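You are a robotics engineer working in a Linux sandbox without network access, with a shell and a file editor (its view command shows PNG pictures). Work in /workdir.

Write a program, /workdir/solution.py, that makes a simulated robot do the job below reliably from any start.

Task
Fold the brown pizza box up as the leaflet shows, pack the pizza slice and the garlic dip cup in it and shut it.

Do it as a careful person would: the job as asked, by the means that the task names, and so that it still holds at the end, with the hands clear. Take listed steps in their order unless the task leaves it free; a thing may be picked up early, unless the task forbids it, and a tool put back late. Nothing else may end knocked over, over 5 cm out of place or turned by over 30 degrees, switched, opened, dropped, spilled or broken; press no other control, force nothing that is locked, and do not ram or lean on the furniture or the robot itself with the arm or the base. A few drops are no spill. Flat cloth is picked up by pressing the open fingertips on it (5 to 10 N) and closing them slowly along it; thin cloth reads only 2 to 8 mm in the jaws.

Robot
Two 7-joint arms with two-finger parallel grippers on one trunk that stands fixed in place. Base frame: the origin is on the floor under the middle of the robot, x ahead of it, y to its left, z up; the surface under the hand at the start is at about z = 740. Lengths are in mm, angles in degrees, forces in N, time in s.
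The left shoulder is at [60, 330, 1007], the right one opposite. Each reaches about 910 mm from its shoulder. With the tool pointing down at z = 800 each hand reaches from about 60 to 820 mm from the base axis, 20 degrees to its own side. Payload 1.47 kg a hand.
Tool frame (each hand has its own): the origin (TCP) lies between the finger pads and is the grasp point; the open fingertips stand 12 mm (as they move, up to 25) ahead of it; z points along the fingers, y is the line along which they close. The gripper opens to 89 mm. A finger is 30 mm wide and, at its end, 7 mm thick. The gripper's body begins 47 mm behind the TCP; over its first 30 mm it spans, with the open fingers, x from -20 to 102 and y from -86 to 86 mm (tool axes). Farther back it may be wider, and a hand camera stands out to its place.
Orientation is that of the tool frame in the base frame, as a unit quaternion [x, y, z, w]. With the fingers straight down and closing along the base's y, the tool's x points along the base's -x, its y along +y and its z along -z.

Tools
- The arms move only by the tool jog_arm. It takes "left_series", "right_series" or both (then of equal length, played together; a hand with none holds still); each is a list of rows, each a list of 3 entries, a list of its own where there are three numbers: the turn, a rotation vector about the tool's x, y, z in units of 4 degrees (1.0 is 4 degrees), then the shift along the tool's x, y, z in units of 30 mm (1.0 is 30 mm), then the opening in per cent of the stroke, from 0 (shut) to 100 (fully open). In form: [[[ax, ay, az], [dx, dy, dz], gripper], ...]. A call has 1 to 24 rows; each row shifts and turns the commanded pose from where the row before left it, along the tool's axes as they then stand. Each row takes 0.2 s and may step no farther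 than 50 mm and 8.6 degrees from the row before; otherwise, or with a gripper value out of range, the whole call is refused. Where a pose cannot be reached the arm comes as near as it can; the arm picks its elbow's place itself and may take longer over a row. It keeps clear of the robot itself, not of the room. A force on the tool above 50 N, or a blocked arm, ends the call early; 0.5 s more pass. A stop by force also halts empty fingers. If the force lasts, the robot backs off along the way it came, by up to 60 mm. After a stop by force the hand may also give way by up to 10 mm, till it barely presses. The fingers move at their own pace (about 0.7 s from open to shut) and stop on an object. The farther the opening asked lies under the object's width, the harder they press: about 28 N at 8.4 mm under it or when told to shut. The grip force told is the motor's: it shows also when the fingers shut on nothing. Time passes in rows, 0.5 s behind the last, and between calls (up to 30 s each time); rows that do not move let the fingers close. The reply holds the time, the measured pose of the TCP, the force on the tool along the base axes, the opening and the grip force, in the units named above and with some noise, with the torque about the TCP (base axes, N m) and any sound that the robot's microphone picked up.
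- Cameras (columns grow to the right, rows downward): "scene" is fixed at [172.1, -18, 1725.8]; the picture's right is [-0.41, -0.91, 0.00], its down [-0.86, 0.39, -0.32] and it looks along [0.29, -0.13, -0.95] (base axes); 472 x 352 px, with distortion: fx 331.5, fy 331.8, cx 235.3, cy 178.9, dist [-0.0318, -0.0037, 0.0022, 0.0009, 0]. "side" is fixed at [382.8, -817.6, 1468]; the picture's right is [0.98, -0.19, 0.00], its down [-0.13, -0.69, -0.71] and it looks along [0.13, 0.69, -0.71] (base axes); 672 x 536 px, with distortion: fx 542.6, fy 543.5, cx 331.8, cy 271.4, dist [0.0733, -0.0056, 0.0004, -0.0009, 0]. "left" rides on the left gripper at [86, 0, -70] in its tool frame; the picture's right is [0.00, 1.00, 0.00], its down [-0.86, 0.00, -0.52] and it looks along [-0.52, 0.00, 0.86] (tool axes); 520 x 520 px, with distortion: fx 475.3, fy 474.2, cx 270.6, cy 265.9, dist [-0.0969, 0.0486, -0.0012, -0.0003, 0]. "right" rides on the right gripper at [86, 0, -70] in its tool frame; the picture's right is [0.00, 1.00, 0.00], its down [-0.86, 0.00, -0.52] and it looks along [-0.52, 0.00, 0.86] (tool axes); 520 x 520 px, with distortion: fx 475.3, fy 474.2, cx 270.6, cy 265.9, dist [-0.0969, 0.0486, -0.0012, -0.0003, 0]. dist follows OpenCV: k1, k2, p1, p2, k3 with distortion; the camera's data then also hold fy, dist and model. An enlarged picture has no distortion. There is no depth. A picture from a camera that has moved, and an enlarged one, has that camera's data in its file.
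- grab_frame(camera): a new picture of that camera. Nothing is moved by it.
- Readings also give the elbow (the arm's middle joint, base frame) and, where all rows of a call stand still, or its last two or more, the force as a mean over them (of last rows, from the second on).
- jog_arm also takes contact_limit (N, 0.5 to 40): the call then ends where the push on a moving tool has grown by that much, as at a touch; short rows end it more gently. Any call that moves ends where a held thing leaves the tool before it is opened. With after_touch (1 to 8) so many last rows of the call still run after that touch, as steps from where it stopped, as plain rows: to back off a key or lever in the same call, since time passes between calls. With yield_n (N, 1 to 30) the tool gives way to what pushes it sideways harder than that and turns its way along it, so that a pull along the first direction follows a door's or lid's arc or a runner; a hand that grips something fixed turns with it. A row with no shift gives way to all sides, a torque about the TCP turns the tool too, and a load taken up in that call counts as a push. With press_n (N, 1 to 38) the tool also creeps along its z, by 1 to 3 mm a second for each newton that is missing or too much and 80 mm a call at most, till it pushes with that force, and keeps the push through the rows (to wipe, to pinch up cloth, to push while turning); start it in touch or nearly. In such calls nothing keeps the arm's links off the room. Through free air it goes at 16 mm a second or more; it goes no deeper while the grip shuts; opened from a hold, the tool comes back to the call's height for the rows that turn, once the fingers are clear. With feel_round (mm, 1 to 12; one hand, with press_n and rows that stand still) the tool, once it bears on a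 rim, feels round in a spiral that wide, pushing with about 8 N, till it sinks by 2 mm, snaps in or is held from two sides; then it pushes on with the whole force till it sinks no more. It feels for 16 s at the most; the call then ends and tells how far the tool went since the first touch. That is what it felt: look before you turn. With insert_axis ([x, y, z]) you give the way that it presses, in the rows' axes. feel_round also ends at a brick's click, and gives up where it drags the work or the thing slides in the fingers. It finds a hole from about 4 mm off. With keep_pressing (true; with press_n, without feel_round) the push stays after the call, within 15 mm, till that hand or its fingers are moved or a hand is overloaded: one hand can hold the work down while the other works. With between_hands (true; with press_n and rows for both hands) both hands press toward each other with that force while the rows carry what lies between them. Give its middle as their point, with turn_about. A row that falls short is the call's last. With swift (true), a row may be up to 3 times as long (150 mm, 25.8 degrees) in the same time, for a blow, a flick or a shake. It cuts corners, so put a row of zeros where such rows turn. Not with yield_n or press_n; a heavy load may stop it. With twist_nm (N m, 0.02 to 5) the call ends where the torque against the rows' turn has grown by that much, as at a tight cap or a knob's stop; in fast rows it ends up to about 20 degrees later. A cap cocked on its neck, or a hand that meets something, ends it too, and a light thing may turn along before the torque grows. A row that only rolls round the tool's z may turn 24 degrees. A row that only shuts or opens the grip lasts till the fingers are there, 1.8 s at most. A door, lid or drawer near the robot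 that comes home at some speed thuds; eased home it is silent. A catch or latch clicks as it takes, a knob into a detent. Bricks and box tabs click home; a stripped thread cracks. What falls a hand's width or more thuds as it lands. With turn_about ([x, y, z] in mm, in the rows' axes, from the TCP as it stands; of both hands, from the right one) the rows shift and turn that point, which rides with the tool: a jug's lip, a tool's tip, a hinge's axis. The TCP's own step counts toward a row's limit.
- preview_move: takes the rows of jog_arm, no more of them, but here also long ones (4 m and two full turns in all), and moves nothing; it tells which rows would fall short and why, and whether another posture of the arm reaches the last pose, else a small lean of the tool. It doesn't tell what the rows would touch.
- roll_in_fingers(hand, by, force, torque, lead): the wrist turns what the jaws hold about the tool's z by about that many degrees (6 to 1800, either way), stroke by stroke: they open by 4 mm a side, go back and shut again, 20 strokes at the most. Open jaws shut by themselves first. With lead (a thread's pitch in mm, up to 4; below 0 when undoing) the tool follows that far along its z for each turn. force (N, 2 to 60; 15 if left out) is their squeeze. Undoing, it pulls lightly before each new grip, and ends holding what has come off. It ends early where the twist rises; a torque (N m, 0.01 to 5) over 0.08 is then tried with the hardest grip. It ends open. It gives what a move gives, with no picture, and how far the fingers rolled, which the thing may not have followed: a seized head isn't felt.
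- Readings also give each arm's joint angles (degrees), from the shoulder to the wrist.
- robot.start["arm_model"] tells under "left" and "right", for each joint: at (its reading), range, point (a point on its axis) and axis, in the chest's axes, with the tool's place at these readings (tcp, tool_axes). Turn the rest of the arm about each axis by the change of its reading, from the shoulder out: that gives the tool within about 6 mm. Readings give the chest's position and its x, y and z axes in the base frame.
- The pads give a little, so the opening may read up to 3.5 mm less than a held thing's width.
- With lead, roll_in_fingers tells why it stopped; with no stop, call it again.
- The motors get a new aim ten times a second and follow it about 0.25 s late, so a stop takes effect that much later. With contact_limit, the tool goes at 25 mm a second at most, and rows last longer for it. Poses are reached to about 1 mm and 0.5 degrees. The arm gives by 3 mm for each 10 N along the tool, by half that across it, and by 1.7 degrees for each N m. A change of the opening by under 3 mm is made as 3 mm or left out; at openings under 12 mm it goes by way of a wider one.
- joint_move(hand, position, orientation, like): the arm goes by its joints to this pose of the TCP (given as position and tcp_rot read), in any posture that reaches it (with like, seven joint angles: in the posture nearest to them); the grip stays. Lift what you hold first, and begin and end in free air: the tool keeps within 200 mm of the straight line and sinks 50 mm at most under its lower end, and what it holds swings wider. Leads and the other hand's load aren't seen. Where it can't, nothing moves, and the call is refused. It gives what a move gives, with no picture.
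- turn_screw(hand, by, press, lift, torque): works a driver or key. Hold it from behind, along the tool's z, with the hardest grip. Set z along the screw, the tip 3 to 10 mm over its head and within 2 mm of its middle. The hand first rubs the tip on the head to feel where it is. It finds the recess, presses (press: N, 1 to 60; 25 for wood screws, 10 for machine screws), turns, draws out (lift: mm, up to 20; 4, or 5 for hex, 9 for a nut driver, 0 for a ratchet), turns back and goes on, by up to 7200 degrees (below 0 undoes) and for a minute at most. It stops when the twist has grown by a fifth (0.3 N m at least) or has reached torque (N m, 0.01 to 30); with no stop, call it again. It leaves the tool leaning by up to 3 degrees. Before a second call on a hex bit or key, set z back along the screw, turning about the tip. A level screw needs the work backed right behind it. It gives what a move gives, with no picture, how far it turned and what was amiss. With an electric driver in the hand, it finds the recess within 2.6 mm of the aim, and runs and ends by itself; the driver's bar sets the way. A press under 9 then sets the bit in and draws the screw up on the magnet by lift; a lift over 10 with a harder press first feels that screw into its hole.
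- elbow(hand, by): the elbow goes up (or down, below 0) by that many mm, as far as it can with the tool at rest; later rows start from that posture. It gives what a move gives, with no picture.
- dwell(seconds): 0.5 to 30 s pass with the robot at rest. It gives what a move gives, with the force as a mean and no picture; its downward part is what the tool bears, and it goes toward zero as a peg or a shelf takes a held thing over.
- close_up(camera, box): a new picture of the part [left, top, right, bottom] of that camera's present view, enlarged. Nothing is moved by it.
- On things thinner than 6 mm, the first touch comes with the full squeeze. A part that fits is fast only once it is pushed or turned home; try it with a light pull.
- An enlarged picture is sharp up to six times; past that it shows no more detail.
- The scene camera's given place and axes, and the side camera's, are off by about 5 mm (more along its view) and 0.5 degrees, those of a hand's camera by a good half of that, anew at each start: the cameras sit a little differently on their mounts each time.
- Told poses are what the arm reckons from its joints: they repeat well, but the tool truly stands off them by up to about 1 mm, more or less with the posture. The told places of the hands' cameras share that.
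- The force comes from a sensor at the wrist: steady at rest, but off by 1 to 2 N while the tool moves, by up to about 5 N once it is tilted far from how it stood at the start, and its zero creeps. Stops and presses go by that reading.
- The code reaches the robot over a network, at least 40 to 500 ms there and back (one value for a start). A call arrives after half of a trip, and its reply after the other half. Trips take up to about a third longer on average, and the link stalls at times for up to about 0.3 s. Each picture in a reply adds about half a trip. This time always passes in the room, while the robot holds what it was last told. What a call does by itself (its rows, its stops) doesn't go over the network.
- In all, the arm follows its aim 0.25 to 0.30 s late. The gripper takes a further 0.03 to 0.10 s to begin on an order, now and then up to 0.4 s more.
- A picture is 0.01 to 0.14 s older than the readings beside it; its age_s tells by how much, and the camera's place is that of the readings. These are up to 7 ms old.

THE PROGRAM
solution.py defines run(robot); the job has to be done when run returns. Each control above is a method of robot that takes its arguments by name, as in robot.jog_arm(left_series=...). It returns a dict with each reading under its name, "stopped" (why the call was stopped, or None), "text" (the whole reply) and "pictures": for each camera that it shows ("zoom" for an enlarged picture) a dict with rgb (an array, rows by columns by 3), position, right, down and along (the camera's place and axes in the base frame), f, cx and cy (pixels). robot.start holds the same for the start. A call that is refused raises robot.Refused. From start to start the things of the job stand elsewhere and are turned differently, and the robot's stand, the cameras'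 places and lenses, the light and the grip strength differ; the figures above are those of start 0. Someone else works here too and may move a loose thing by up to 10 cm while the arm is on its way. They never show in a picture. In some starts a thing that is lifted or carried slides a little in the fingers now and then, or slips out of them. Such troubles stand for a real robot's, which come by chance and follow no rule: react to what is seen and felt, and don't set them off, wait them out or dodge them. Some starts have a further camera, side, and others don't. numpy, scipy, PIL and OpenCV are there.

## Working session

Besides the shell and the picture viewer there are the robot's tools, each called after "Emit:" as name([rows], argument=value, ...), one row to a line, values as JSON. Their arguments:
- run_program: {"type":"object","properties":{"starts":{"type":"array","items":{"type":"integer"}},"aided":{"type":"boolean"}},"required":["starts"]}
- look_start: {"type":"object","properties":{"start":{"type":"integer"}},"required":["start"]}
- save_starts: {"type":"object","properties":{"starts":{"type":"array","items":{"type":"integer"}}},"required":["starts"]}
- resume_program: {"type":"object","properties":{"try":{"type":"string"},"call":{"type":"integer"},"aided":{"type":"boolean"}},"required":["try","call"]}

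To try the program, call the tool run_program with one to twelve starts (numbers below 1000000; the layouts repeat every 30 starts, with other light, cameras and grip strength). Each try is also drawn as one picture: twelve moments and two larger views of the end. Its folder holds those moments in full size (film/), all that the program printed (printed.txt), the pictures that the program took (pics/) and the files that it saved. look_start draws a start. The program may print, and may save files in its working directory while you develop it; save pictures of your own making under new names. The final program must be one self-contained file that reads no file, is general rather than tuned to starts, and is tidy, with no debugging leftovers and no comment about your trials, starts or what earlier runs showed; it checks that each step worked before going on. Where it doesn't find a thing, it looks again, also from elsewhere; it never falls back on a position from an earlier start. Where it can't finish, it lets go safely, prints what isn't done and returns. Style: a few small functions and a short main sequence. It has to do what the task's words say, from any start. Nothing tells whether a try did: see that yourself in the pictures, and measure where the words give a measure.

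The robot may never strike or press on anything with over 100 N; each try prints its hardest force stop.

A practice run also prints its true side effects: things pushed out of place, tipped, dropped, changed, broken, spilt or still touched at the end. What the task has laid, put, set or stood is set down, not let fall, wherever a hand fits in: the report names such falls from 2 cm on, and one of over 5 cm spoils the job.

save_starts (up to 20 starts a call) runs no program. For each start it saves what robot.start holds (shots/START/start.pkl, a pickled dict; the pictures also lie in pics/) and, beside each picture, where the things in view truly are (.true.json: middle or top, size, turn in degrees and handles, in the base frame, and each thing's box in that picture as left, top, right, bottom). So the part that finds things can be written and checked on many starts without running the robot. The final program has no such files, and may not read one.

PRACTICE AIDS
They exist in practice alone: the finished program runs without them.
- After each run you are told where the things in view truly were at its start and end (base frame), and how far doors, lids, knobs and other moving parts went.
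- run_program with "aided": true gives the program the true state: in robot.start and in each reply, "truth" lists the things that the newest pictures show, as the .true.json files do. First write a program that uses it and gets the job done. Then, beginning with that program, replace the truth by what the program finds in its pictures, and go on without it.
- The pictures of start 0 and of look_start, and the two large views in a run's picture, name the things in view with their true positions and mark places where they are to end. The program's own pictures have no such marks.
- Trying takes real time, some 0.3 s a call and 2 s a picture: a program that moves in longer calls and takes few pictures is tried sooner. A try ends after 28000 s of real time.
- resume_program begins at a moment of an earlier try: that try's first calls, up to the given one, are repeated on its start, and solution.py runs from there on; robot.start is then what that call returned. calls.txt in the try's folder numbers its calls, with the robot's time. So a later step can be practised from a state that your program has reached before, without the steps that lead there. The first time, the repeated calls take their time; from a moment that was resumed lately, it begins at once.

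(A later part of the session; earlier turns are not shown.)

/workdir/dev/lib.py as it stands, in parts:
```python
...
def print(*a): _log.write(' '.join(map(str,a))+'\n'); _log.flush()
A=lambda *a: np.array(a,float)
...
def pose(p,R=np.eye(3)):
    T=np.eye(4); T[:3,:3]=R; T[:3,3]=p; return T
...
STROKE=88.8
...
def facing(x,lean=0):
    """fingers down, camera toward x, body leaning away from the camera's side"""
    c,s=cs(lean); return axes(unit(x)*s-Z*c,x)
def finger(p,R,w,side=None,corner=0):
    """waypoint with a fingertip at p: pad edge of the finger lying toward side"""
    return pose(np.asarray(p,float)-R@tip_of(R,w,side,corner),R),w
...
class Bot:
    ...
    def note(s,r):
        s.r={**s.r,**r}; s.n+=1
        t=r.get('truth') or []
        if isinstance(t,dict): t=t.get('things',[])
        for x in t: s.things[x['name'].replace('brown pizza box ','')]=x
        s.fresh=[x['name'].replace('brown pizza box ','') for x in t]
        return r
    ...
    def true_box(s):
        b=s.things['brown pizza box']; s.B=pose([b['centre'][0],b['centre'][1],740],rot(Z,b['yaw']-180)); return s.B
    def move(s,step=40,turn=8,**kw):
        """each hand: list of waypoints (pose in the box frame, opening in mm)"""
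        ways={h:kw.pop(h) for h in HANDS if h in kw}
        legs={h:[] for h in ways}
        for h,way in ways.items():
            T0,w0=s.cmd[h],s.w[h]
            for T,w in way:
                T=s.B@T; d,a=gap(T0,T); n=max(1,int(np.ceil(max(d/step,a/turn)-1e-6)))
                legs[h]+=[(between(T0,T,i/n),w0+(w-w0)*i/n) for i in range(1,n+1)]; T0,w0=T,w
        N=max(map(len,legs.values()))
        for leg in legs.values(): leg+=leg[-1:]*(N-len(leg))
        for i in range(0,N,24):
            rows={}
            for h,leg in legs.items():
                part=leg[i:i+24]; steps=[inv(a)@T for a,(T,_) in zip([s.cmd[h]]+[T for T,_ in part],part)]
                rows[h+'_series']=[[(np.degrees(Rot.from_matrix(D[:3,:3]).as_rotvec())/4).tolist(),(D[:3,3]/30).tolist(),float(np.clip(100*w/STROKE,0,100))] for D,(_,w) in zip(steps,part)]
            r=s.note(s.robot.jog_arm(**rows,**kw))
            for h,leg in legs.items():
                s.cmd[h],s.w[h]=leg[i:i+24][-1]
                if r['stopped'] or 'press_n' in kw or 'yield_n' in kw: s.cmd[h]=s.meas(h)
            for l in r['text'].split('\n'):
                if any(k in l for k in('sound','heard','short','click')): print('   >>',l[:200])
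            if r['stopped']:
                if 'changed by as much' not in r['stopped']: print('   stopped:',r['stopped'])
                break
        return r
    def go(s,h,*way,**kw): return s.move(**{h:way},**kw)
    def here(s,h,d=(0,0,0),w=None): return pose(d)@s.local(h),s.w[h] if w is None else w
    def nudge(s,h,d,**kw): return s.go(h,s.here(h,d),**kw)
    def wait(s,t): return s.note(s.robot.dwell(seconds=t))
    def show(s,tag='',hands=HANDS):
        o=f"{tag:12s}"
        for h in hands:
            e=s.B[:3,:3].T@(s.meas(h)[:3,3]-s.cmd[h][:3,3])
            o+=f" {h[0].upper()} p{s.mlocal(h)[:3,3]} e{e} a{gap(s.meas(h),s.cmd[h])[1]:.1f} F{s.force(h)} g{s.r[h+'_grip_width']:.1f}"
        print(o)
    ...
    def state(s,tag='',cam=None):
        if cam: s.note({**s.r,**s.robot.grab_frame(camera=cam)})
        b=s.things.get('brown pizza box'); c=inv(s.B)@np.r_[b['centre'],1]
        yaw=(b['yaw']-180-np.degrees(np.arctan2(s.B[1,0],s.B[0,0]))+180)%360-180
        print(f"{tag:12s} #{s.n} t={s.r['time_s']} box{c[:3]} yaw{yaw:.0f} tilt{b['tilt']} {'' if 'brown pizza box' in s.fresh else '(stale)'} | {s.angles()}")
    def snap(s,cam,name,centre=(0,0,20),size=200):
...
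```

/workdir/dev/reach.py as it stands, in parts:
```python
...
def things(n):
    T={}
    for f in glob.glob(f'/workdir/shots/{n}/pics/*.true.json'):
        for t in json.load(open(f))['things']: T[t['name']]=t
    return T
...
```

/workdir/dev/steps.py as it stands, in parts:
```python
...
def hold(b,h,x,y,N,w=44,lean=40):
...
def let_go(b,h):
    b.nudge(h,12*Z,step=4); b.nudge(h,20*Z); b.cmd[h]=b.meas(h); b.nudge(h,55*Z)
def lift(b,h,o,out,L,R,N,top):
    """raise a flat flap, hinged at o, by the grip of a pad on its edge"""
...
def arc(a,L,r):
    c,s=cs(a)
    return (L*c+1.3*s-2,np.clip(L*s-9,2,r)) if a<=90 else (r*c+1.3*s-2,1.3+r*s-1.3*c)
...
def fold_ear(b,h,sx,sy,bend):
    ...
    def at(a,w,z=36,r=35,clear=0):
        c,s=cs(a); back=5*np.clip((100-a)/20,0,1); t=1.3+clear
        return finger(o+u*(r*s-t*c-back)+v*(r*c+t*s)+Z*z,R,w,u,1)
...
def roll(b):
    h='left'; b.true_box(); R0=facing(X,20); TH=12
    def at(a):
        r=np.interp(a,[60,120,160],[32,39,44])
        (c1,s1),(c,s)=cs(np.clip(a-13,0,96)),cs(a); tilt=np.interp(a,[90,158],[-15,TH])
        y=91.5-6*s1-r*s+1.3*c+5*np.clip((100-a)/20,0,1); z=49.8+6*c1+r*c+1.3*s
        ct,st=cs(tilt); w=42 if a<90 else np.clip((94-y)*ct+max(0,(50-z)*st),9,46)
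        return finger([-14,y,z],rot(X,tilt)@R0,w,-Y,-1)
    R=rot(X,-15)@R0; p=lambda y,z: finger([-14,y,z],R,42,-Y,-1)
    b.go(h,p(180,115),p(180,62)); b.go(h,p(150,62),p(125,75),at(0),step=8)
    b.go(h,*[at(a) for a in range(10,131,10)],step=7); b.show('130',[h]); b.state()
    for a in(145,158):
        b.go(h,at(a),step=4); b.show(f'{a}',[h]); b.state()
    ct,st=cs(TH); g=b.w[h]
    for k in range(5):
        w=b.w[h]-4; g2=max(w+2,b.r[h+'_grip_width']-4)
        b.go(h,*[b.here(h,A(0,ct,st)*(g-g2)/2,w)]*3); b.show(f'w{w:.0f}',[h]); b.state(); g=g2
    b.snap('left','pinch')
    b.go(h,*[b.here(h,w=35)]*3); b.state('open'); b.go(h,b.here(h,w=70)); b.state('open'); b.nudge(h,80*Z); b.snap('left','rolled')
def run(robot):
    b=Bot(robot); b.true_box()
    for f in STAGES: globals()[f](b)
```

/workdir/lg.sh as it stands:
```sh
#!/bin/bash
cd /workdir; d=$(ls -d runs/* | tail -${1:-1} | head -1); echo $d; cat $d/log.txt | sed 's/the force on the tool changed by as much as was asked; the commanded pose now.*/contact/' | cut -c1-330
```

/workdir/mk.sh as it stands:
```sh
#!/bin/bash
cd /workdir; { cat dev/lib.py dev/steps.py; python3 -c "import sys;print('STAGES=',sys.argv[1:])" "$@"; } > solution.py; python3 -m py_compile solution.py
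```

Emit:
resume_program(try="026_start1", call=91, aided=true)

```text
start 1: the program ran to its end; ended at 208 s after 15 calls; force stops 0; side effects: lunch box is still touched; picture: runs/030_start1/film.png
truly, at the start (base frame, mm): brown pizza box middle [450.0, -114.0, 741.0], turned 177.0 degrees; pizza slice middle [629.0, 47.0, 750.0], turned 40.0 degrees; brown pizza box inside top [449.0, -116.0, 743.0], turned 177.0 degrees; garlic dip cup middle [530.0, 166.0, 752.0], turned -55.0 degrees; brown pizza box back wall middle [443.0, -229.0, 741.0], turned to -0.0 degrees (shut 90.0, open 0.0); brown pizza box inner wall middle [459.0, 56.0, 741.0], turned to 0.0 degrees (shut 90.0, open 0.0); brown pizza box right side middle [339.0, -108.0, 741.0], turned to 0.0 degrees (shut 90.0, open 0.0); brown pizza box right back ear middle [333.0, -223.0, 741.0], turned to 0.0 degrees (shut 90.0, open 0.0); brown pizza box wall top middle [457.0, 29.0, 741.0], turned to -0.0 degrees (shut 90.0, open 0.0); brown pizza box left side middle [560.0, -120.0, 741.0], turned to 0.0 degrees (shut 90.0, open 0.0); brown pizza box left back ear middle [554.0, -235.0, 741.0], turned to 0.0 degrees (shut 90.0, open 0.0); brown pizza box front wall middle [456.0, 2.0, 741.0], turned to -0.0 degrees (shut 90.0, open 0.0); brown pizza box right front ear middle [345.0, 9.0, 741.0], turned to -0.0 degrees (shut 90.0, open 0.0); brown pizza box lid middle [437.0, -340.0, 741.0], turned to 0.0 degrees (shut 90.0, open 0.0); brown pizza box right lid wing middle [337.0, -338.0, 741.0], turned to 0.0 degrees (shut 90.0, open 0.0); brown pizza box left front ear middle [566.0, -2.0, 741.0], turned to -0.0 degrees (shut 90.0, open 0.0)
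truly, at the end (base frame, mm): brown pizza box middle [451.0, -119.0, 741.0], turned 177.0 degrees; pizza slice middle [629.0, 47.0, 750.0], turned 40.0 degrees; brown pizza box inside top [451.0, -121.0, 743.0], turned 177.0 degrees; garlic dip cup middle [530.0, 166.0, 752.0], turned -55.0 degrees; brown pizza box back wall middle [445.0, -235.0, 741.0], turned to 0.0 degrees (shut 90.0, open 0.0); brown pizza box wall top middle [455.0, -31.0, 791.0], turned to 69.9 degrees (shut 90.0, open 0.0); brown pizza box inner wall middle [455.0, -35.0, 768.0], turned to 107.6 degrees (shut 90.0, open 0.0); brown pizza box front wall middle [455.0, -28.0, 766.0], turned to 89.7 degrees (shut 90.0, open 0.0); brown pizza box left side middle [537.0, -123.0, 766.0], turned to 90.5 degrees (shut 90.0, open 0.0); brown pizza box right side middle [364.0, -115.0, 766.0], turned to 90.5 degrees (shut 90.0, open 0.0); brown pizza box left back ear middle [547.0, -234.0, 766.0], turned to -35.2 degrees (shut 90.0, open 0.0); brown pizza box right back ear middle [345.0, -225.0, 766.0], turned to -32.0 degrees (shut 90.0, open 0.0); brown pizza box left front ear middle [512.0, -34.0, 765.0], turned to 89.6 degrees (shut 90.0, open 0.0); brown pizza box lid middle [440.0, -345.0, 742.0], turned to -0.0 degrees (shut 90.0, open 0.0); brown pizza box left lid wing middle [540.0, -353.0, 742.0], turned to -0.0 degrees (shut 90.0, open 0.0); brown pizza box right lid wing middle [339.0, -343.0, 742.0], turned to 0.0 degrees (shut 90.0, open 0.0)
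truly, parts that move: brown pizza box back wall turns from 90 (shut) to 0 (open) degrees: -0 at the start, -0 to 0.1 on the way, 0 at the end; brown pizza box inner wall turns from 90 (shut) to 0 (open) degrees: 0 at the start, 0 to 107.7 on the way, 107.6 at the end; brown pizza box right side turns from 90 (shut) to 0 (open) degrees: 0 at the start, 0 to 90.6 on the way, 90.5 at the end; brown pizza box right back ear turns from 90 (shut) to 0 (open) degrees: 0 at the start, -32 to 0 on the way, -32 at the end; brown pizza box wall top turns from 90 (shut) to 0 (open) degrees: -0 at the start, -0 to 98.3 on the way, 69.9 at the end; brown pizza box left side turns from 90 (shut) to 0 (open) degrees: 0 at the start, 0 to 90.6 on the way, 90.5 at the end; brown pizza box left back ear turns from 90 (shut) to 0 (open) degrees: 0 at the start, -35.2 to 0 on the way, -35.2 at the end; brown pizza box front wall turns from 90 (shut) to 0 (open) degrees: -0 at the start, -0 to 90.6 on the way, 89.7 at the end
```

```bash
cd /workdir; ./lg.sh
```

```text
runs/030_start1
130          L p[-7.8 72.8 53.9] e[ 0.3 -0.9  1.6] a0.2 F[-1.1  0.8  5.9] g41.5
             #3 t=191.2 box[-0.  0.  1.] yaw0 tilt0  | Rs=91 Ls=91 Rfe=93 Lfe=93 fw=91 wt=98 iw=28 Rbe=-32 Lbe=-35
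145          L p[-8.1 74.3 46.6] e[ 0.1 -1.4  1.3] a0.3 F[-0.2 -0.9  4.2] g36.7
             #4 t=192.4 box[-0.  0.  1.] yaw0 tilt0  | Rs=91 Ls=91 Rfe=92 Lfe=92 fw=91 wt=98 iw=44 Rbe=-32 Lbe=-35
158          L p[-7.9 76.9 41.3] e[ 0.3 -1.8  1.2] a0.3 F[ 0.5 -1.6  4.3] g34.1
             #5 t=193.8 box[-0.  0.  1.] yaw0 tilt0  | Rs=91 Ls=91 Rfe=91 Lfe=91 fw=90 wt=98 iw=56 Rbe=-32 Lbe=-35
w30          L p[-8.1 78.4 41.1] e[ 0.1 -1.3  0.8] a0.2 F[ 0.2 -2.6  2.6] g32.9
             #6 t=195.2 box[-0.  0.  1.] yaw0 tilt0  | Rs=91 Ls=91 Rfe=90 Lfe=90 fw=90 wt=98 iw=59 Rbe=-32 Lbe=-35
w26          L p[-8.6 79.  41.3] e[-0.4 -2.3  0.7] a0.6 F[ 0.3 -2.1  2.9] g31.2
             #7 t=197.1 box[-0.1  1.   1. ] yaw0 tilt0  | Rs=91 Ls=91 Rfe=90 Lfe=90 fw=90 wt=94 iw=64 Rbe=-32 Lbe=-35
w22          L p[-7.8 81.4 42.4] e[ 0.5 -0.7  1.6] a0.9 F[ 1.2 -1.5  4.2] g25.9
             #8 t=199.1 box[0.9 1.1 1. ] yaw0 tilt0  | Rs=91 Ls=91 Rfe=90 Lfe=90 fw=90 wt=80 iw=84 Rbe=-32 Lbe=-35
w18          L p[-7.9 83.3 42.6] e[ 0.4 -1.3  1.3] a0.9 F[ 0.8 -2.4  3.9] g22.3
             #9 t=200.5 box[0.9 1.1 1. ] yaw0 tilt0  | Rs=90 Ls=90 Rfe=91 Lfe=91 fw=90 wt=73 iw=96 Rbe=-32 Lbe=-35
w14          L p[-8.  85.8 43.1] e[ 0.2 -0.6  1.4] a0.5 F[ 1.2 -2.1  4.3] g18.0
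             #10 t=201.9 box[0.9 1.1 1. ] yaw0 tilt0  | Rs=90 Ls=90 Rfe=90 Lfe=90 fw=90 wt=69 iw=107 Rbe=-32 Lbe=-35
pinch        #11 t=201.9 box[0.9 1.1 1. ] yaw0 tilt0  | Rs=90 Ls=90 Lfe=90 fw=90 wt=69 iw=108 Rbe=-32 Lbe=-35
open         #12 t=204.4 box[0.9 1.1 1. ] yaw0 tilt0  | Rs=90 Ls=90 Lfe=90 fw=90 wt=70 iw=108 Rbe=-32 Lbe=-35
open         #13 t=205.9 box[0.9 1.1 1. ] yaw0 tilt0  | Rs=90 Ls=90 Lfe=90 fw=90 wt=70 iw=108 Rbe=-32 Lbe=-35
rolled       #15 t=207.1 box[0.9 1.1 1. ] yaw0 tilt0  | Rs=90 Ls=90 Lfe=90 fw=90 wt=70 iw=108 Rbe=-32 Lbe=-35
```

```bash
cd /workdir; python3 - <<'E'
s=open('dev/steps.py').read()
a=s.index("    for k in range(5):\n        w=b.w[h]-4"); e=s.index('def run(robot)')
s=s[:a]+'''    for k in range(6):
        w=b.w[h]-4; g2=max(w+2,b.r[h+'_grip_width']-4)
        b.go(h,*[b.here(h,A(0,ct,st)*(g-g2)/2,w)]*3); b.show(f'w{w:.0f}',[h]); b.state(); g=g2
    b.go(h,*[b.here(h,w=35)]*3); b.state('open'); b.nudge(h,60*Z)
    R=facing(X,10); p=lambda z: finger([-14,88.5,z],R,0,None,-1)
    b.go(h,p(70),p(70),p(70),p(58)); b.nudge(h,-12*Z,step=2,contact_limit=3); b.show('top',[h]); b.state()
    for k in range(4):
        b.nudge(h,-2.5*Z); b.wait(1.5); b.show('top',[h]); b.state()
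    b.nudge(h,80*Z); b.wait(2); b.snap('left','rolled')
'''+s[e:]
open('dev/steps.py','w').write(s)
s=open('dev/lib.py').read()
s=s.replace("""            for l in r['text'].split('\\n'):
                if any(k in l for k in('sound','heard','short','click')): print('   >>',l[:200])
""","")
s=s.replace("""        s.r={**s.r,**r}; s.n+=1
""","""        s.r={**s.r,**r}; s.n+=1
        for l in r.get('text','').split('\\n'):
            if any(k in l for k in('sound','heard','short','click','microph','thud')): print('   >>',l[:200])
""")
open('dev/lib.py','w').write(s)
E
./mk.sh roll; grep -il "click" runs/0*/calls.txt runs/0*/printed.txt; tail -5 runs/030_start1/calls.txt | cut -c1-300
```

```text
102 202.2 s grab_frame
103 204.4 s jog_arm
104 205.9 s jog_arm
105 207.1 s jog_arm
106 207.3 s grab_frame
```

Emit:
resume_program(try="026_start1", call=91, aided=true)

```text
start 1: the program ran to its end; ended at 228 s after 26 calls; force stops 0; side effects: lunch box is still touched; picture: runs/031_start1/film.png
truly, at the start (base frame, mm): brown pizza box middle [450.0, -114.0, 741.0], turned 177.0 degrees; pizza slice middle [629.0, 47.0, 750.0], turned 40.0 degrees; brown pizza box inside top [449.0, -116.0, 743.0], turned 177.0 degrees; garlic dip cup middle [530.0, 166.0, 752.0], turned -55.0 degrees; brown pizza box back wall middle [443.0, -229.0, 741.0], turned to -0.0 degrees (shut 90.0, open 0.0); brown pizza box inner wall middle [459.0, 56.0, 741.0], turned to 0.0 degrees (shut 90.0, open 0.0); brown pizza box right side middle [339.0, -108.0, 741.0], turned to 0.0 degrees (shut 90.0, open 0.0); brown pizza box right back ear middle [333.0, -223.0, 741.0], turned to 0.0 degrees (shut 90.0, open 0.0); brown pizza box wall top middle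 [457.0, 29.0, 741.0], turned to -0.0 degrees (shut 90.0, open 0.0); brown pizza box left side middle [560.0, -120.0, 741.0], turned to 0.0 degrees (shut 90.0, open 0.0); brown pizza box left back ear middle [554.0, -235.0, 741.0], turned to 0.0 degrees (shut 90.0, open 0.0); brown pizza box front wall middle [456.0, 2.0, 741.0], turned to -0.0 degrees (shut 90.0, open 0.0); brown pizza box right front ear middle [345.0, 9.0, 741.0], turned to -0.0 degrees (shut 90.0, open 0.0); brown pizza box lid middle [437.0, -340.0, 741.0], turned to 0.0 degrees (shut 90.0, open 0.0); brown pizza box right lid wing middle [337.0, -338.0, 741.0], turned to 0.0 degrees (shut 90.0, open 0.0); brown pizza box left front ear middle [566.0, -2.0, 741.0], turned to -0.0 degrees (shut 90.0, open 0.0)
truly, at the end (base frame, mm): brown pizza box middle [451.0, -119.0, 741.0], turned 177.0 degrees; pizza slice middle [629.0, 47.0, 750.0], turned 40.0 degrees; brown pizza box inside top [451.0, -121.0, 743.0], turned 177.0 degrees; garlic dip cup middle [530.0, 166.0, 752.0], turned -55.0 degrees; brown pizza box back wall middle [445.0, -235.0, 741.0], turned to 0.0 degrees (shut 90.0, open 0.0); brown pizza box wall top middle [455.0, -31.0, 790.0], turned to 81.2 degrees (shut 90.0, open 0.0); brown pizza box left side middle [537.0, -124.0, 766.0], turned to 90.5 degrees (shut 90.0, open 0.0); brown pizza box right side middle [365.0, -115.0, 766.0], turned to 90.5 degrees (shut 90.0, open 0.0); brown pizza box left back ear middle [547.0, -235.0, 766.0], turned to -35.2 degrees (shut 90.0, open 0.0); brown pizza box right back ear middle [345.0, -225.0, 766.0], turned to -32.0 degrees (shut 90.0, open 0.0); brown pizza box inner wall middle [455.0, -35.0, 767.0], turned to 97.8 degrees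 (shut 90.0, open 0.0); brown pizza box front wall middle [455.0, -28.0, 766.0], turned to 89.5 degrees (shut 90.0, open 0.0); brown pizza box left front ear middle [512.0, -34.0, 765.0], turned to 89.6 degrees (shut 90.0, open 0.0); brown pizza box lid middle [439.0, -345.0, 741.0], turned to -0.0 degrees (shut 90.0, open 0.0); brown pizza box left lid wing middle [540.0, -354.0, 741.0], turned to 0.0 degrees (shut 90.0, open 0.0); brown pizza box right lid wing middle [339.0, -343.0, 742.0], turned to 0.0 degrees (shut 90.0, open 0.0)
truly, parts that move: brown pizza box back wall turns from 90 (shut) to 0 (open) degrees: -0 at the start, -0 to 0.2 on the way, 0 at the end; brown pizza box inner wall turns from 90 (shut) to 0 (open) degrees: 0 at the start, 0 to 108.8 on the way, 97.8 at the end; brown pizza box right side turns from 90 (shut) to 0 (open) degrees: 0 at the start, 0 to 90.5 on the way, 90.5 at the end; brown pizza box right back ear turns from 90 (shut) to 0 (open) degrees: 0 at the start, -32 to 0 on the way, -32 at the end; brown pizza box wall top turns from 90 (shut) to 0 (open) degrees: -0 at the start, -0 to 98.3 on the way, 81.2 at the end; brown pizza box left side turns from 90 (shut) to 0 (open) degrees: 0 at the start, 0 to 90.6 on the way, 90.5 at the end; brown pizza box left back ear turns from 90 (shut) to 0 (open) degrees: 0 at the start, -35.2 to 0 on the way, -35.2 at the end; brown pizza box front wall turns from 90 (shut) to 0 (open) degrees: -0 at the start, -0 to 90.6 on the way, 89.5 at the end
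```

```bash
cd /workdir; ./lg.sh | tail -22
```

```text
             #7 t=197.7 box[1.  0.1 2. ] yaw0 tilt0  | Rs=90 Ls=91 Rfe=90 Lfe=90 fw=90 wt=96 iw=61 Rbe=-32 Lbe=-35
w22          L p[-8.5 80.1 43.1] e[ 0.3 -0.2  0.8] a1.0 F[ 0.7 -2.5  2.6] g28.1
             #8 t=199.4 box[1.  0.1 2. ] yaw0 tilt0  | Rs=90 Ls=91 Rfe=90 Lfe=90 fw=90 wt=88 iw=72 Rbe=-32 Lbe=-35
w18          L p[-8.5 82.5 44.1] e[0.3 0.9 1.6] a1.1 F[-0.5 -0.6  3.9] g24.0
             #9 t=200.8 box[-0.1  1.   2. ] yaw0 tilt0  | Rs=90 Ls=90 Rfe=90 Lfe=90 fw=90 wt=78 iw=87 Rbe=-32 Lbe=-35
w14          L p[-8.6 84.3 44.3] e[0.2 0.7 1.3] a0.9 F[ 0.6 -1.5  3.1] g19.7
             #10 t=202.2 box[0.9 1.1 2. ] yaw0 tilt0  | Rs=90 Ls=90 Rfe=92 Lfe=92 fw=91 wt=70 iw=102 Rbe=-32 Lbe=-35
w10          L p[-8.5 86.7 44.2] e[0.3 1.  0.8] a0.3 F[ 0.5 -0.4  3.6] g15.1
             #11 t=204.1 box[0.9 1.1 1. ] yaw0 tilt0  | Rs=90 Ls=90 Rfe=90 Lfe=90 fw=90 wt=71 iw=109 Rbe=-32 Lbe=-35
open         #12 t=205.8 box[-0.1  1.   1. ] yaw0 tilt0  | Rs=90 Ls=90 Rfe=90 Lfe=90 fw=90 wt=77 iw=102 Rbe=-32 Lbe=-35
   >> heard: click, click
top          L p[-3.1 88.8 78.6] e[0. 0. 0.] a0.0 F[ 0.1 -0.1  0.1] g0.0
             #15 t=210.6 box[0.9 1.1 1. ] yaw0 tilt0  | Rs=90 Ls=90 Rfe=90 Lfe=90 fw=90 wt=81 iw=98 Rbe=-32 Lbe=-35
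top          L p[-2.9 88.3 77.9] e[ 0.2 -0.5  1.8] a0.1 F[-0.3 -0.   2.6] g0.0
             #17 t=213.8 box[0.9 1.1 1. ] yaw0 tilt0  | Rs=90 Ls=90 Rfe=90 Lfe=90 fw=90 wt=81 iw=98 Rbe=-32 Lbe=-35
top          L p[-2.9 87.4 77.4] e[ 0.3 -1.4  3.8] a0.2 F[-2.5  1.4  7.7] g0.0
             #19 t=217.1 box[0.9 1.1 1. ] yaw0 tilt0  | Rs=90 Ls=90 Rfe=90 Lfe=90 fw=90 wt=81 iw=98 Rbe=-32 Lbe=-35
top          L p[-2.7 87.  77.3] e[ 0.5 -1.8  6.2] a0.3 F[-4.4  1.9 11.7] g0.0
             #21 t=220.3 box[0.9 1.1 1. ] yaw0 tilt0  | Rs=90 Ls=90 Rfe=90 Lfe=90 fw=90 wt=81 iw=98 Rbe=-32 Lbe=-35
top          L p[-2.6 86.9 77.2] e[ 0.6 -1.9  8.6] a0.3 F[-5.1  3.2 17.3] g0.0
             #23 t=223.6 box[1.  0.1 1. ] yaw0 tilt0  | Rs=90 Ls=90 Rfe=90 Lfe=90 fw=90 wt=81 iw=98 Rbe=-32 Lbe=-35
rolled       #26 t=227.6 box[0.9 1.1 1. ] yaw0 tilt0  | Rs=90 Ls=90 Lfe=90 fw=90 wt=81 iw=98 Rbe=-32 Lbe=-35
```

```bash
cd /workdir; cat dev/reach.py; cat dev/mock.py; cat dev/kin.py | head -80
```

```text
import sys,json,glob;sys.path.insert(0,'dev')
from kin import *
def things(n):
    T={}
    for f in glob.glob(f'/workdir/shots/{n}/pics/*.true.json'):
        for t in json.load(open(f))['things']: T[t['name']]=t
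    return T
if __name__=='__main__':
  for n in range(30):
    T=things(n); b=T['brown pizza box']; a=np.radians(b['yaw']-180); R=np.array([[np.cos(a),-np.sin(a)],[np.sin(a),np.cos(a)]]); c=np.array(b['centre'][:2])
    loc=lambda k: (R.T@(np.array(T[k]['centre'][:2])-c)).round() if k in T else None
    w=lambda X,Y: c+R@[X,Y]
    lf=[k for k in T if 'leaf' in k]
    dl=lambda p: np.linalg.norm(p-[60,330]); dr=lambda p: np.linalg.norm(p-[60,-330])
    print(n,c,f"{b['yaw']-180:.0f}",'slice',loc('pizza slice'),(T['pizza slice']['yaw']-b['yaw'])%180 if 'pizza slice' in T else '','cup',loc('garlic dip cup'),'leaf',[(loc(k),round((T[k]['yaw']-b['yaw'])%360)) for k in lf],f"L:base {dl(w(0,0)):.0f} lid {dl(w(0,-200)):.0f} R:far {dr(w(135,0)):.0f} flap {dr(w(0,-353)):.0f}")
"""Kinematic stand-in for the robot: catches crashes, joint limits and near collisions."""
import sys,json,glob,pickle,runpy,os;sys.path.insert(0,'/workdir/dev')
from kin import *
H=('left','right')
class Refused(Exception): pass
class Mock:
    Refused=Refused
    def __init__(s,n):
        s.start=pickle.load(open(f'/workdir/shots/{n}/start.pkl','rb')); T={}
        for f in glob.glob(f'/workdir/shots/{n}/pics/*.true.json'):
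            for t in json.load(open(f))['things']: T[t['name']]=t
        s.truth=s.start['truth']=list(T.values()); s.q={h:np.array(s.start[h+'_joint angles']) for h in H}
        s.cmd={h:K[h].fk(s.q[h]) for h in H}; s.g={h:100. for h in H}; s.t=0; s.n=0; s.hist=[]; s.short=[]
    def reply(s,text=''):
        s.n+=1; r={'stopped':None,'text':text,'time_s':round(s.t,1),'truth':s.truth,'pictures':{}}
        for h in H:
            T=K[h].fk(s.q[h]); r.update({h+'_position':T[:3,3].tolist(),h+'_tcp_rot':Rot.from_matrix(T[:3,:3]).as_quat().tolist(),h+'_wrist_force':[0,0,0],h+'_mean force':[0,0,0],h+'_torque':[0,0,0],h+'_grip_width':s.g[h]*.888,h+'_grip_force':0,h+'_joint angles':s.q[h].round(1).tolist()})
        return r
    def jog_arm(s,left_series=None,right_series=None,**kw):
        S={h:v for h,v in zip(H,(left_series,right_series)) if v}; n=len(next(iter(S.values()))); assert 1<=n<=24 and all(len(v)==n for v in S.values()); txt=''
        for i in range(n):
            for h,v in S.items():
                a,d,g=v[i]; assert np.linalg.norm(a)*4<=8.6 or (abs(a[0])+abs(a[1])+np.linalg.norm(d)<1e-6 and abs(a[2])<=6); assert np.linalg.norm(d)*30<=50 and 0<=g<=100
                D=np.eye(4);D[:3,:3]=Rot.from_rotvec(np.radians(a)*4).as_matrix();D[:3,3]=np.array(d)*30; s.cmd[h]=s.cmd[h]@D; s.g[h]=g
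                s.q[h],e=K[h].ik(s.cmd[h],s.q[h])
                if e>2: txt=f'{h} short by {e:.0f} q={s.q[h].round(0)}'
            s.t+=.2; s.hist.append((s.n+1,dict(s.q),dict(s.g)))
        s.t+=.5
        if txt: s.short.append((s.n+1,txt) if len(s.short)<2 else s.n+1)
        return s.reply(txt)
    def joint_move(s,hand,position,orientation,like=None):
        T=np.eye(4);T[:3,3]=position;T[:3,:3]=Rot.from_quat(orientation).as_matrix(); ref=np.array(like) if like else s.q[hand]
        Q=K[hand].solve(T); q,e=K[hand].ik(T,ref)
        if e<1: Q.append(q)
        if not Q: raise Refused('no way')
        s.q[hand]=min(Q,key=lambda q:np.abs(q-ref).sum()); s.cmd[hand]=T; s.t+=2; s.hist.append((s.n+1,dict(s.q),dict(s.g))); return s.reply()
    def dwell(s,seconds): s.t+=seconds; return s.reply()
    def elbow(s,hand,by): return s.reply()
    def grab_frame(s,camera): s.n+=1; return {'text':'','stopped':None,'truth':s.truth,'pictures':{camera:s.start['pictures'][camera]}}
    def close_up(s,camera,box): s.n+=1; return {'text':'','stopped':None,'truth':s.truth,'pictures':{'zoom':s.start['pictures'][camera]}}
def boxpts(x,y,z,d=8):
    g=np.stack(np.meshgrid(*[np.linspace(a,b,max(2,int((b-a)/d)+2)) for a,b in(x,y,z)],indexing='ij'),-1); m=np.ones(g.shape[:3],bool); m[1:-1,1:-1,1:-1]=0; return g[m]
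_t=np.linspace(0,2*np.pi,28); FIX=np.vstack([boxpts((-20,37),(-53,53),(-125,-47)),boxpts((75,112),(-22,22),(-105,-65)),boxpts((30,80),(-12,12),(-125,-100)),boxpts((-58,-30),(-15,15),(-122,-85))]+[np.c_[42*np.cos(_t),42*np.sin(_t),0*_t+z] for z in range(-270,-120,10)])
def handpts(T,g):
    w=g*.444; z=np.interp(g,[0,12,25,50,75,100],[24.3,25,25.2,23.7,19.4,12.5]); k=53+g*.33
    F=np.vstack([boxpts((-15,15),(w,w+6),(z-40,z),6),boxpts((-15,15),(w,(w+6+k)/2),(z-52,z-40)),boxpts((-15,15),(w,k),(-77,z-52))])
    return np.vstack([FIX,F,F*[1,-1,1]])@T[:3,:3].T+T[:3,3]
def clearance(m):
    from scipy.spatial import cKDTree
    best={}
    for n,q,g in m.hist[::2]:
        P={}
        for h in H:
            T,J,_=K[h].fk(q[h],True); P[h]=handpts(T,g[h]); P[h+'a']=np.vstack([np.linspace(J[3],J[4],12),np.linspace(J[4],J[6],4)])
        t=cKDTree(P['left']); d=min(t.query(P['right'],distance_upper_bound=60)[0].min(),t.query(P['righta'])[0].min()-48,cKDTree(P['right']).query(P['lefta'])[0].min()-48,np.linalg.norm(P['lefta'][:,None]-P['righta'],axis=2).min()-96)
        best[n]=min(best.get(n,99),d)
    return {n:round(d) for n,d in best.items() if d<15}
if __name__=='__main__':
    os.makedirs('/tmp/mock',exist_ok=True); os.chdir('/tmp/mock')
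    for n in sys.argv[1:]:
        m=Mock(int(n)); runpy.run_path('/workdir/solution.py')['run'](m); print('start',n,'calls',m.n,'time',round(m.t),'close',clearance(m) if not os.environ.get('FAST') else '','short',m.short)
import pickle,numpy as np
from scipy.spatial.transform import Rotation as Rot
from scipy.optimize import least_squares
np.set_printoptions(precision=1,suppress=True,linewidth=200)
_m=pickle.load(open('/workdir/shots/0/start.pkl','rb'))['arm_model']
def rod(a,t):
    K=np.array([[0,-a[2],a[1]],[a[2],0,-a[0]],[-a[1],a[0],0]]); return np.eye(3)+np.sin(t)*K+(1-np.cos(t))*K@K
class Kin:
    def __init__(s,h):
        m=_m[h]; s.h=h; s.at=np.array(m['at']); s.rng=np.array(m['range']); s.pt=np.array(m['point'])+[0,0,1007]; s.ax=np.array(m['axis']); s.ax/=np.linalg.norm(s.ax,axis=1)[:,None]
        s.T0=np.eye(4); s.T0[:3,3]=np.array(m['tcp'])+[0,0,1007]; s.T0[:3,:3]=Rot.from_matrix(np.array(m['tool_axes']).T).as_matrix()
    def fk(s,q,full=False):
        R=np.eye(3);p=np.zeros(3);P=[];Ax=[]
        for i in range(7):
            P.append(R@s.pt[i]+p);Ax.append(R@s.ax[i])
            r=rod(s.ax[i],np.radians(q[i]-s.at[i])); p=R@(s.pt[i]-r@s.pt[i])+p; R=R@r
        T=np.eye(4);T[:3,:3]=R@s.T0[:3,:3];T[:3,3]=R@s.T0[:3,3]+p
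        return (T,np.array(P),np.array(Ax)) if full else T
    def ik(s,T,q0,n=60,margin=2):
        q=np.array(q0,float)
        for _ in range(n):
            F,P,Ax=s.fk(q,True); e=np.r_[T[:3,3]-F[:3,3],200*Rot.from_matrix(T[:3,:3]@F[:3,:3].T).as_rotvec()]
            if np.linalg.norm(e)<0.2: break
            J=np.vstack([np.cross(Ax,F[:3,3]-P).T,200*Ax.T]); free=np.ones(7)
            for _ in range(3):
                Jf=J*free; d=np.degrees(Jf.T@np.linalg.solve(Jf@Jf.T+100*np.eye(6),e)); d*=min(1,15/max(abs(d).max(),1e-9))
                bad=((q+d<s.rng[:,0]+margin)|(q+d>s.rng[:,1]-margin))&(free>0)
                if not bad.any(): break
                free[bad]=0
            q=np.clip(q+d,s.rng[:,0]+margin,s.rng[:,1]-margin)
        return q,np.linalg.norm(e)
    def solve(s,T,tries=12,seed=0):
        rng=np.random.default_rng(seed); out=[]
        for k in range(tries):
            q0=np.array([50,0,0,110,0,60,0.])+rng.normal(size=7)*[30,20,30,15,50,30,90]
            q,e=s.ik(T,np.clip(q0,s.rng[:,0]+5,s.rng[:,1]-5))
            if e<1: out.append(q)
        return out
K={h:Kin(h) for h in('left','right')}
```

```bash
cd /workdir; python3 dev/reach.py; cat > dev/r2.py <<'E'
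import sys;sys.path.insert(0,'dev')
from reach import *
S={'left':np.array([60,330,1007.]),'right':np.array([60,-330,1007.])}
for n in range(30):
    b=things(n)['brown pizza box']; a=np.radians(b['yaw']-180); R=Rot.from_rotvec([0,0,a]).as_matrix(); c=np.r_[b['centre'][:2],740]
    def wd(h,p,lean,az):
        l=np.radians(lean); z=np.radians(az); d=np.array([np.sin(l)*np.cos(z),np.sin(l)*np.sin(z),np.cos(l)])
        return np.linalg.norm(c+R@(np.array(p)+270*d)-S[h])
    s=R.T@(S['left']-c)
    print(n,c[:2],round(np.degrees(a)),'az',round(np.degrees(np.arctan2(s[1]+165,s[0]))),'lidhold',[round(wd('left',(0,-165,0),42,az)) for az in(90,110,130)],'basehold',round(wd('left',(0,35,0),42,90)),'ear',round(wd('left',(90,130,36),25,90)),'roll',round(wd('left',(-14,75,8),20,180)),'| R wing',round(wd('right',(125,-230,0),42,270)),round(wd('right',(-125,-230,0),42,270)),'flap',round(wd('right',(0,-353,0),20,180)),'side',round(wd('right',(135,-25,0),42,270)))
E
python3 dev/r2.py
```

```text
0 [ 490. -152.] -36 slice [ 22. 277.] 123.0 cup [-225.  236.] leaf [] L:base 646 lid 716 R:far 548 flap 247
1 [ 450. -114.] -3 slice [170. 170.] 43.0 cup [ 65. 284.] leaf [] L:base 591 lid 747 R:far 565 flap 396
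2 [ 523. -254.] 0 slice [ 24. 359.] 47.0 cup [ 75. 250.] leaf [] L:base 745 lid 911 R:far 603 flap 540
3 [ 522. -240.] -348 slice [107. 374.] 157.0 cup [-79. 266.] leaf [] L:base 734 lid 916 R:far 606 flap 593
4 [ 471. -180.] -13 slice [-23. 443.] 66.0 cup [-29. 262.] leaf [] L:base 655 lid 794 R:far 556 flap 384
5 [ 492. -248.] -7 slice [170. 339.] 43.0 cup [-124.  313.] leaf [(array([374.,   6.]), 93)] L:base 722 lid 877 R:far 570 flap 473
6 [478. -62.] -7 slice [ 53. 371.] 153.0 cup [-103.  300.] leaf [] L:base 573 lid 710 R:far 607 flap 384
7 [405.  31.] -334 slice [334. 167.] 53.0 cup [154. 188.] leaf [(array([ 249., -257.]), 80)] L:base 457 lid 645 R:far 628 flap 502
8 [514. -96.] -345 slice [ 88. 237.] 93.0 cup [ 67. 350.] leaf [] L:base 623 lid 799 R:far 643 flap 556
9 [532. -98.] -24 slice [ 41. 269.] 72.0 cup [-158.  300.] leaf [] L:base 637 lid 725 R:far 621 flap 341
10 [619. -76.] -352 slice [ -3. 283.] 179.0 cup [-114.  214.] leaf [] L:base 691 lid 842 R:far 744 flap 616
11 [ 503. -161.] -13 slice [-24. 282.] 13.0 cup [-151.  253.] leaf [] L:base 661 lid 793 R:far 591 flap 403
12 [ 456. -120.] -10 slice [ 61. 329.] 113.0 cup [-98. 256.] leaf [] L:base 599 lid 741 R:far 561 flap 362
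13 [ 369. -182.] -358 slice [136. 335.] 90.0 cup [ 74. 243.] leaf [(array([359.,  -4.]), 106)] L:base 598 lid 779 R:far 469 flap 381
14 [474.  -7.] -345 slice [258. 281.] 161.0 cup [-24. 267.] leaf [] L:base 534 lid 706 R:far 652 flap 506
15 [ 414. -158.] -357 slice [153. 338.] 10.0 cup [ 15. 331.] leaf [(array([294., -73.]), 100)] L:base 603 lid 778 R:far 521 flap 414
16 [ 379. -266.] -338 slice [242. 271.] 105.0 cup [ 66. 283.] leaf [] L:base 676 lid 875 R:far 459 flap 522
17 [ 489. -157.] -349 slice [118. 353.] 32.0 cup [-45. 369.] leaf [(array([298., -36.]), 80)] L:base 649 lid 828 R:far 596 flap 526
18 [ 516. -165.] -36 slice [-206.  247.] 169.0 cup [-302.  332.] leaf [] L:base 673 lid 739 R:far 572 flap 276
19 [484. -18.] -359 slice [ 50. 332.] 82.0 cup [ 56. 246.] leaf [] L:base 549 lid 695 R:far 641 flap 432
20 [ 449. -111.] -19 slice [ 17. 250.] 116.0 cup [-196.  305.] leaf [] L:base 588 lid 708 R:far 545 flap 297
21 [ 356. -142.] -345 slice [199. 313.] 72.0 cup [ 64. 314.] leaf [] L:base 557 lid 751 R:far 481 flap 416
22 [515. -68.] -10 slice [ 89. 259.] 49.0 cup [-132.  205.] leaf [] L:base 605 lid 728 R:far 635 flap 403
23 [ 433. -188.] -4 slice [ 90. 252.] 57.0 cup [-18. 370.] leaf [] L:base 638 lid 802 R:far 525 flap 407
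24 [457. -84.] -10 slice [-80. 255.] 178.0 cup [113. 342.] leaf [(array([306.,  13.]), 115)] L:base 574 lid 710 R:far 575 flap 351
25 [ 447. -214.] -25 slice [-15. 379.] 171.0 cup [-153.  261.] leaf [(array([310.,  61.]), 101)] L:base 668 lid 786 R:far 513 flap 313
26 [ 388. -192.] -353 slice [ 23. 377.] 144.0 cup [184. 282.] leaf [] L:base 616 lid 802 R:far 487 flap 428
27 [457.  50.] -25 slice [190. 232.] 171.0 cup [-102.  292.] leaf [] L:base 486 lid 557 R:far 612 flap 255
28 [488.  40.] -5 slice [283.  65.] 111.0 cup [ 79. 301.] leaf [] L:base 517 lid 639 R:far 667 flap 398
29 [ 534. -169.] -341 slice [101. 273.] 116.0 cup [203. 143.] leaf [] L:base 688 lid 874 R:far 636 flap 614
0 [ 490. -152.] -36 az 154 lidhold [646, 588, 545] basehold 639 ear 729 roll 529 | R wing 374 136 flap 158 side 429
1 [ 450. -114.] -3 az 125 lidhold [584, 550, 543] basehold 467 ear 534 roll 464 | R wing 537 315 flap 309 side 518
2 [ 523. -254.] 0 az 122 lidhold [736, 708, 705] basehold 595 ear 649 roll 622 | R wing 680 480 flap 463 side 615
3 [ 522. -240.] -348 az 112 lidhold [723, 707, 717] basehold 554 ear 589 roll 622 | R wing 731 547 flap 523 side 646
4 [ 471. -180.] -13 az 132 lidhold [649, 608, 591] basehold 553 ear 626 roll 525 | R wing 525 304 flap 298 side 507
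5 [ 492. -248.] -7 az 126 lidhold [713, 680, 672] basehold 589 ear 651 roll 594 | R wing 614 409 flap 393 side 562
6 [478. -62.] -7 az 133 lidhold [568, 526, 507] basehold 483 ear 561 roll 443 | R wing 520 282 flap 292 side 533
7 [405.  31.] -334 az 107 lidhold [447, 437, 456] basehold 280 ear 322 roll 353 | R wing 643 423 flap 417 side 608
8 [514. -96.] -345 az 115 lidhold [613, 592, 598] basehold 459 ear 506 roll 505 | R wing 697 485 flap 475 side 645
9 [532. -98.] -24 az 149 lidhold [636, 581, 543] basehold 609 ear 697 roll 514 | R wing 467 222 flap 250 side 516
10 [619. -76.] -352 az 128 lidhold [683, 648, 637] basehold 567 ear 633 roll 563 | R wing 755 525 flap 528 side 728
11 [ 503. -161.] -13 az 135 lidhold [656, 612, 592] basehold 570 ear 646 roll 531 | R wing 543 313 flap 314 side 536
12 [ 456. -120.] -10 az 131 lidhold [593, 553, 538] basehold 499 ear 573 roll 470 | R wing 502 274 flap 273 side 498
13 [ 369. -182.] -358 az 113 lidhold [588, 570, 580] basehold 428 ear 472 roll 484 | R wing 521 339 flap 310 side 459
14 [474.  -7.] -345 az 118 lidhold [525, 500, 504] basehold 386 ear 445 roll 413 | R wing 646 419 flap 418 side 622
15 [ 414. -158.] -357 az 116 lidhold [594, 571, 577] basehold 443 ear 493 roll 485 | R wing 555 356 flap 336 side 505
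16 [ 379. -266.] -338 az 95 lidhold [664, 671, 703] basehold 467 ear 458 roll 598 | R wing 651 514 flap 472 side 531
17 [ 489. -157.] -349 az 114 lidhold [639, 619, 627] basehold 480 ear 524 roll 533 | R wing 666 466 flap 449 side 604
18 [ 516. -165.] -36 az 156 lidhold [673, 615, 570] basehold 668 ear 758 roll 557 | R wing 403 161 flap 186 side 456
19 [484. -18.] -359 az 129 lidhold [543, 504, 491] basehold 446 ear 520 roll 419 | R wing 568 329 flap 341 side 577
20 [ 449. -111.] -19 az 138 lidhold [584, 537, 511] basehold 521 ear 603 roll 459 | R wing 434 199 flap 206 side 455
21 [ 356. -142.] -345 az 103 lidhold [546, 542, 565] basehold 363 ear 384 roll 461 | R wing 556 377 flap 347 side 485
22 [515. -68.] -10 az 137 lidhold [600, 554, 530] basehold 530 ear 611 roll 475 | R wing 537 295 flap 311 side 557
23 [ 433. -188.] -4 az 122 lidhold [630, 600, 598] basehold 497 ear 556 roll 514 | R wing 548 346 flap 328 side 503
24 [457. -84.] -10 az 133 lidhold [568, 526, 508] basehold 484 ear 561 roll 444 | R wing 488 253 flap 260 side 499
25 [ 447. -214.] -25 az 140 lidhold [663, 616, 589] basehold 595 ear 676 roll 538 | R wing 455 236 flap 226 side 446
26 [ 388. -192.] -353 az 110 lidhold [606, 592, 606] basehold 436 ear 472 roll 508 | R wing 567 387 flap 358 side 494
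27 [457.  50.] -25 az 152 lidhold [488, 429, 385] basehold 500 ear 590 roll 372 | R wing 346 142 flap 192 side 458
28 [488.  40.] -5 az 137 lidhold [514, 466, 441] basehold 458 ear 542 roll 388 | R wing 523 277 flap 307 side 570
29 [ 534. -169.] -341 az 110 lidhold [677, 664, 678] basehold 505 ear 536 roll 580 | R wing 752 562 flap 541 side 672
```

```bash
cd /workdir; tail -2 runs/031_start1/calls.txt; python3 - <<'E'
s=open('dev/steps.py').read()
e=s.index('def run(robot)')
s=s[:e]+'''def back_ears(b):
    b.true_box(); let_go(b,'right'); b.nudge('right',A(0,-90,20))
    b.go('left',(pose([0,110,140],facing(-Y,42)),44)); b.state('',cam='left'); b.true_box(); hold(b,'left',0,40,25,lean=45)
    for sx in(-1,1): b.true_box(); fold_ear(b,'right',sx,-1,152)
    b.snap('right','bears')
def crease(b,o,out,L,R,r,bend,w=STROKE):
    h='right'; at=lift(b,h,o,out,L,R,12,30)
    b.nudge(h,24*out-5*Z,step=4); b.state('released'); b.true_box(); b.show('holder',['left'])
    b.go(h,at(L+7,2),*[at(*arc(a,L,r),np.interp(a,[30,80],[STROKE,w])) for a in [*range(15,bend-4,9),bend]],step=6); b.wait(4); b.show('bent',[h]); b.state()
    b.go(h,*[at(*arc(a,L,r),w) for a in range(bend-15,50,-15)],at(35,70,w),step=12); b.state('creased')
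def wings(b):
    b.true_box(); b.nudge('right',A(0,-160,10)); let_go(b,'left'); b.nudge('left',30*Z); b.state('',cam='right'); b.true_box()
    b.go('left',finger([0,-185,110],facing(-Y,42),36,None,-1)); hold(b,'left',0,-185,30,w=36,lean=42)
    for sx in(-1,1): b.true_box(); crease(b,(83*sx,-245,0),sx*X,40,facing(Y,42),33,165)
    b.snap('right','wings')
def flap(b):
    b.true_box(); R=facing(X,20); b.go('right',(pose([0,-340,130],R),STROKE))
    crease(b,(-14,-312,0),-Y,41,R,33,115,30); b.snap('right','flap')
'''+s[e:]
open('dev/steps.py','w').write(s)
E
sed -i "/raise SystemExit/d" dev/steps.py
./mk.sh sides front_ears front_wall roll back_ears wings flap; python3 dev/mock.py 1; grep -n "#" /tmp/mock/log.txt | cut -c1-30 | grep -v "^[0-9]*:  " | tr '\n' ' '; ./mk.sh back_ears wings flap
```

```text
116 227.6 s dwell
117 227.9 s grab_frame
start 1 calls 193 time 317 close {184: 12, 185: 7, 186: 2, 187: 3, 188: 2, 189: 3, 190: 9} short []
5:released     #17 t=25.7 box[ 19:side         #29 t=46.6 box 22:released     #38 t=59.7 box 36:side         #50 t=81.0 box 37:sides        #54 t=84.6 box 42:ear          #66 t=106.5 bo 45:ear          #70 t=119.0 bo 46:ears         #71 t=119.0 bo 49:released     #81 t=134.0 bo 61:fwup         #88 t=145.5 bo 62:fw rel       #90 t=147.5 bo 81:open         #102 t=165.1 b 92:rolled       #116 t=180.9 b 98:ear          #133 t=209.4 b 101:ear          #137 t=222.1  102:bears        #138 t=222.1  108:released     #161 t=251.1  112:creased      #165 t=265.0  115:released     #174 t=276.9  119:creased      #178 t=291.0  120:wings        #179 t=291.0  123:released     #189 t=305.4  127:creased      #192 t=316.8  128:flap         #193 t=316.8  
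```

```bash
cd /workdir; sed -i 's/\[0,-185,110\]/[0,-178,110]/; s/0,-185,30/0,-178,32/; s/(83\*sx,-245,0)/(83*sx,-240,0)/; s/(-14,-312,0)/(-30,-312,0)/' dev/steps.py
./mk.sh sides front_ears front_wall roll back_ears wings flap; python3 dev/mock.py 1;  ./mk.sh back_ears wings flap
```

```text
start 1 calls 193 time 317 close {185: 14, 186: 4, 187: 4, 188: 2, 189: 3} short []
```

Emit:
resume_program(try="031_start1", call=117, aided=true)

```text
start 1: the program ran to its end; ended at 389 s after 78 calls; force stops 0; side effects: lunch box lid is still touched; picture: runs/032_start1/film.png
truly, at the start (base frame, mm): brown pizza box middle [450.0, -114.0, 741.0], turned 177.0 degrees; pizza slice middle [629.0, 47.0, 750.0], turned 40.0 degrees; brown pizza box inside top [449.0, -116.0, 743.0], turned 177.0 degrees; garlic dip cup middle [530.0, 166.0, 752.0], turned -55.0 degrees; brown pizza box back wall middle [443.0, -229.0, 741.0], turned to -0.0 degrees (shut 90.0, open 0.0); brown pizza box inner wall middle [459.0, 56.0, 741.0], turned to 0.0 degrees (shut 90.0, open 0.0); brown pizza box right side middle [339.0, -108.0, 741.0], turned to 0.0 degrees (shut 90.0, open 0.0); brown pizza box right back ear middle [333.0, -223.0, 741.0], turned to 0.0 degrees (shut 90.0, open 0.0); brown pizza box wall top middle [457.0, 29.0, 741.0], turned to -0.0 degrees (shut 90.0, open 0.0); brown pizza box left side middle [560.0, -120.0, 741.0], turned to 0.0 degrees (shut 90.0, open 0.0); brown pizza box left back ear middle [554.0, -235.0, 741.0], turned to 0.0 degrees (shut 90.0, open 0.0); brown pizza box front wall middle [456.0, 2.0, 741.0], turned to -0.0 degrees (shut 90.0, open 0.0); brown pizza box right front ear middle [345.0, 9.0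, 741.0], turned to -0.0 degrees (shut 90.0, open 0.0); brown pizza box lid middle [437.0, -340.0, 741.0], turned to 0.0 degrees (shut 90.0, open 0.0); brown pizza box right lid wing middle [337.0, -338.0, 741.0], turned to 0.0 degrees (shut 90.0, open 0.0); brown pizza box left front ear middle [566.0, -2.0, 741.0], turned to -0.0 degrees (shut 90.0, open 0.0)
truly, at the end (base frame, mm): brown pizza box middle [447.0, -113.0, 742.0], turned 177.0 degrees; pizza slice middle [629.0, 47.0, 750.0], turned 40.0 degrees; brown pizza box inside top [447.0, -115.0, 743.0], turned 177.0 degrees; garlic dip cup middle [530.0, 166.0, 752.0], turned -55.0 degrees; brown pizza box lid middle [434.0, -339.0, 741.0], turned to 0.2 degrees (shut 90.0, open 0.0); brown pizza box back wall middle [440.0, -229.0, 741.0], turned to -0.2 degrees (shut 90.0, open 0.0); brown pizza box lid flap middle [429.0, -433.0, 759.0], turned to 66.9 degrees (shut 90.0, open 0.0); brown pizza box right lid wing middle [354.0, -338.0, 760.0], turned to 93.6 degrees (shut 90.0, open 0.0); brown pizza box right back ear middle [383.0, -199.0, 765.0], turned to 88.2 degrees (shut 90.0, open 0.0); brown pizza box left lid wing middle [515.0, -347.0, 760.0], turned to 93.7 degrees (shut 90.0, open 0.0); brown pizza box left back ear middle [501.0, -206.0, 765.0], turned to 86.6 degrees (shut 90.0, open 0.0); brown pizza box right side middle [360.0, -109.0, 766.0], turned to 90.4 degrees (shut 90.0, open 0.0); brown pizza box left side middle [533.0, -118.0, 766.0], turned to 91.0 degrees (shut 90.0, open 0.0); brown pizza box inner wall middle [451.0, -29.0, 767.0], turned to 94.9 degrees (shut 90.0, open 0.0); brown pizza box wall top middle [451.0, -25.0, 790.0], turned to 84.2 degrees (shut 90.0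, open 0.0); brown pizza box front wall middle [452.0, -22.0, 766.0], turned to 89.4 degrees (shut 90.0, open 0.0)
truly, parts that move: brown pizza box back wall turns from 90 (shut) to 0 (open) degrees: -0 at the start, -1 to 0.2 on the way, -0.2 at the end; brown pizza box inner wall turns from 90 (shut) to 0 (open) degrees: 0 at the start, 0 to 108.8 on the way, 94.9 at the end; brown pizza box right side turns from 90 (shut) to 0 (open) degrees: 0 at the start, 0 to 90.5 on the way, 90.4 at the end; brown pizza box right back ear turns from 90 (shut) to 0 (open) degrees: 0 at the start, -32 to 154.1 on the way, 88.2 at the end; brown pizza box wall top turns from 90 (shut) to 0 (open) degrees: -0 at the start, -0 to 98.3 on the way, 84.2 at the end; brown pizza box left side turns from 90 (shut) to 0 (open) degrees: 0 at the start, 0 to 91.1 on the way, 91 at the end; brown pizza box left back ear turns from 90 (shut) to 0 (open) degrees: 0 at the start, -35.2 to 151.2 on the way, 86.6 at the end; brown pizza box front wall turns from 90 (shut) to 0 (open) degrees: -0 at the start, -0 to 90.6 on the way, 89.4 at the end
```

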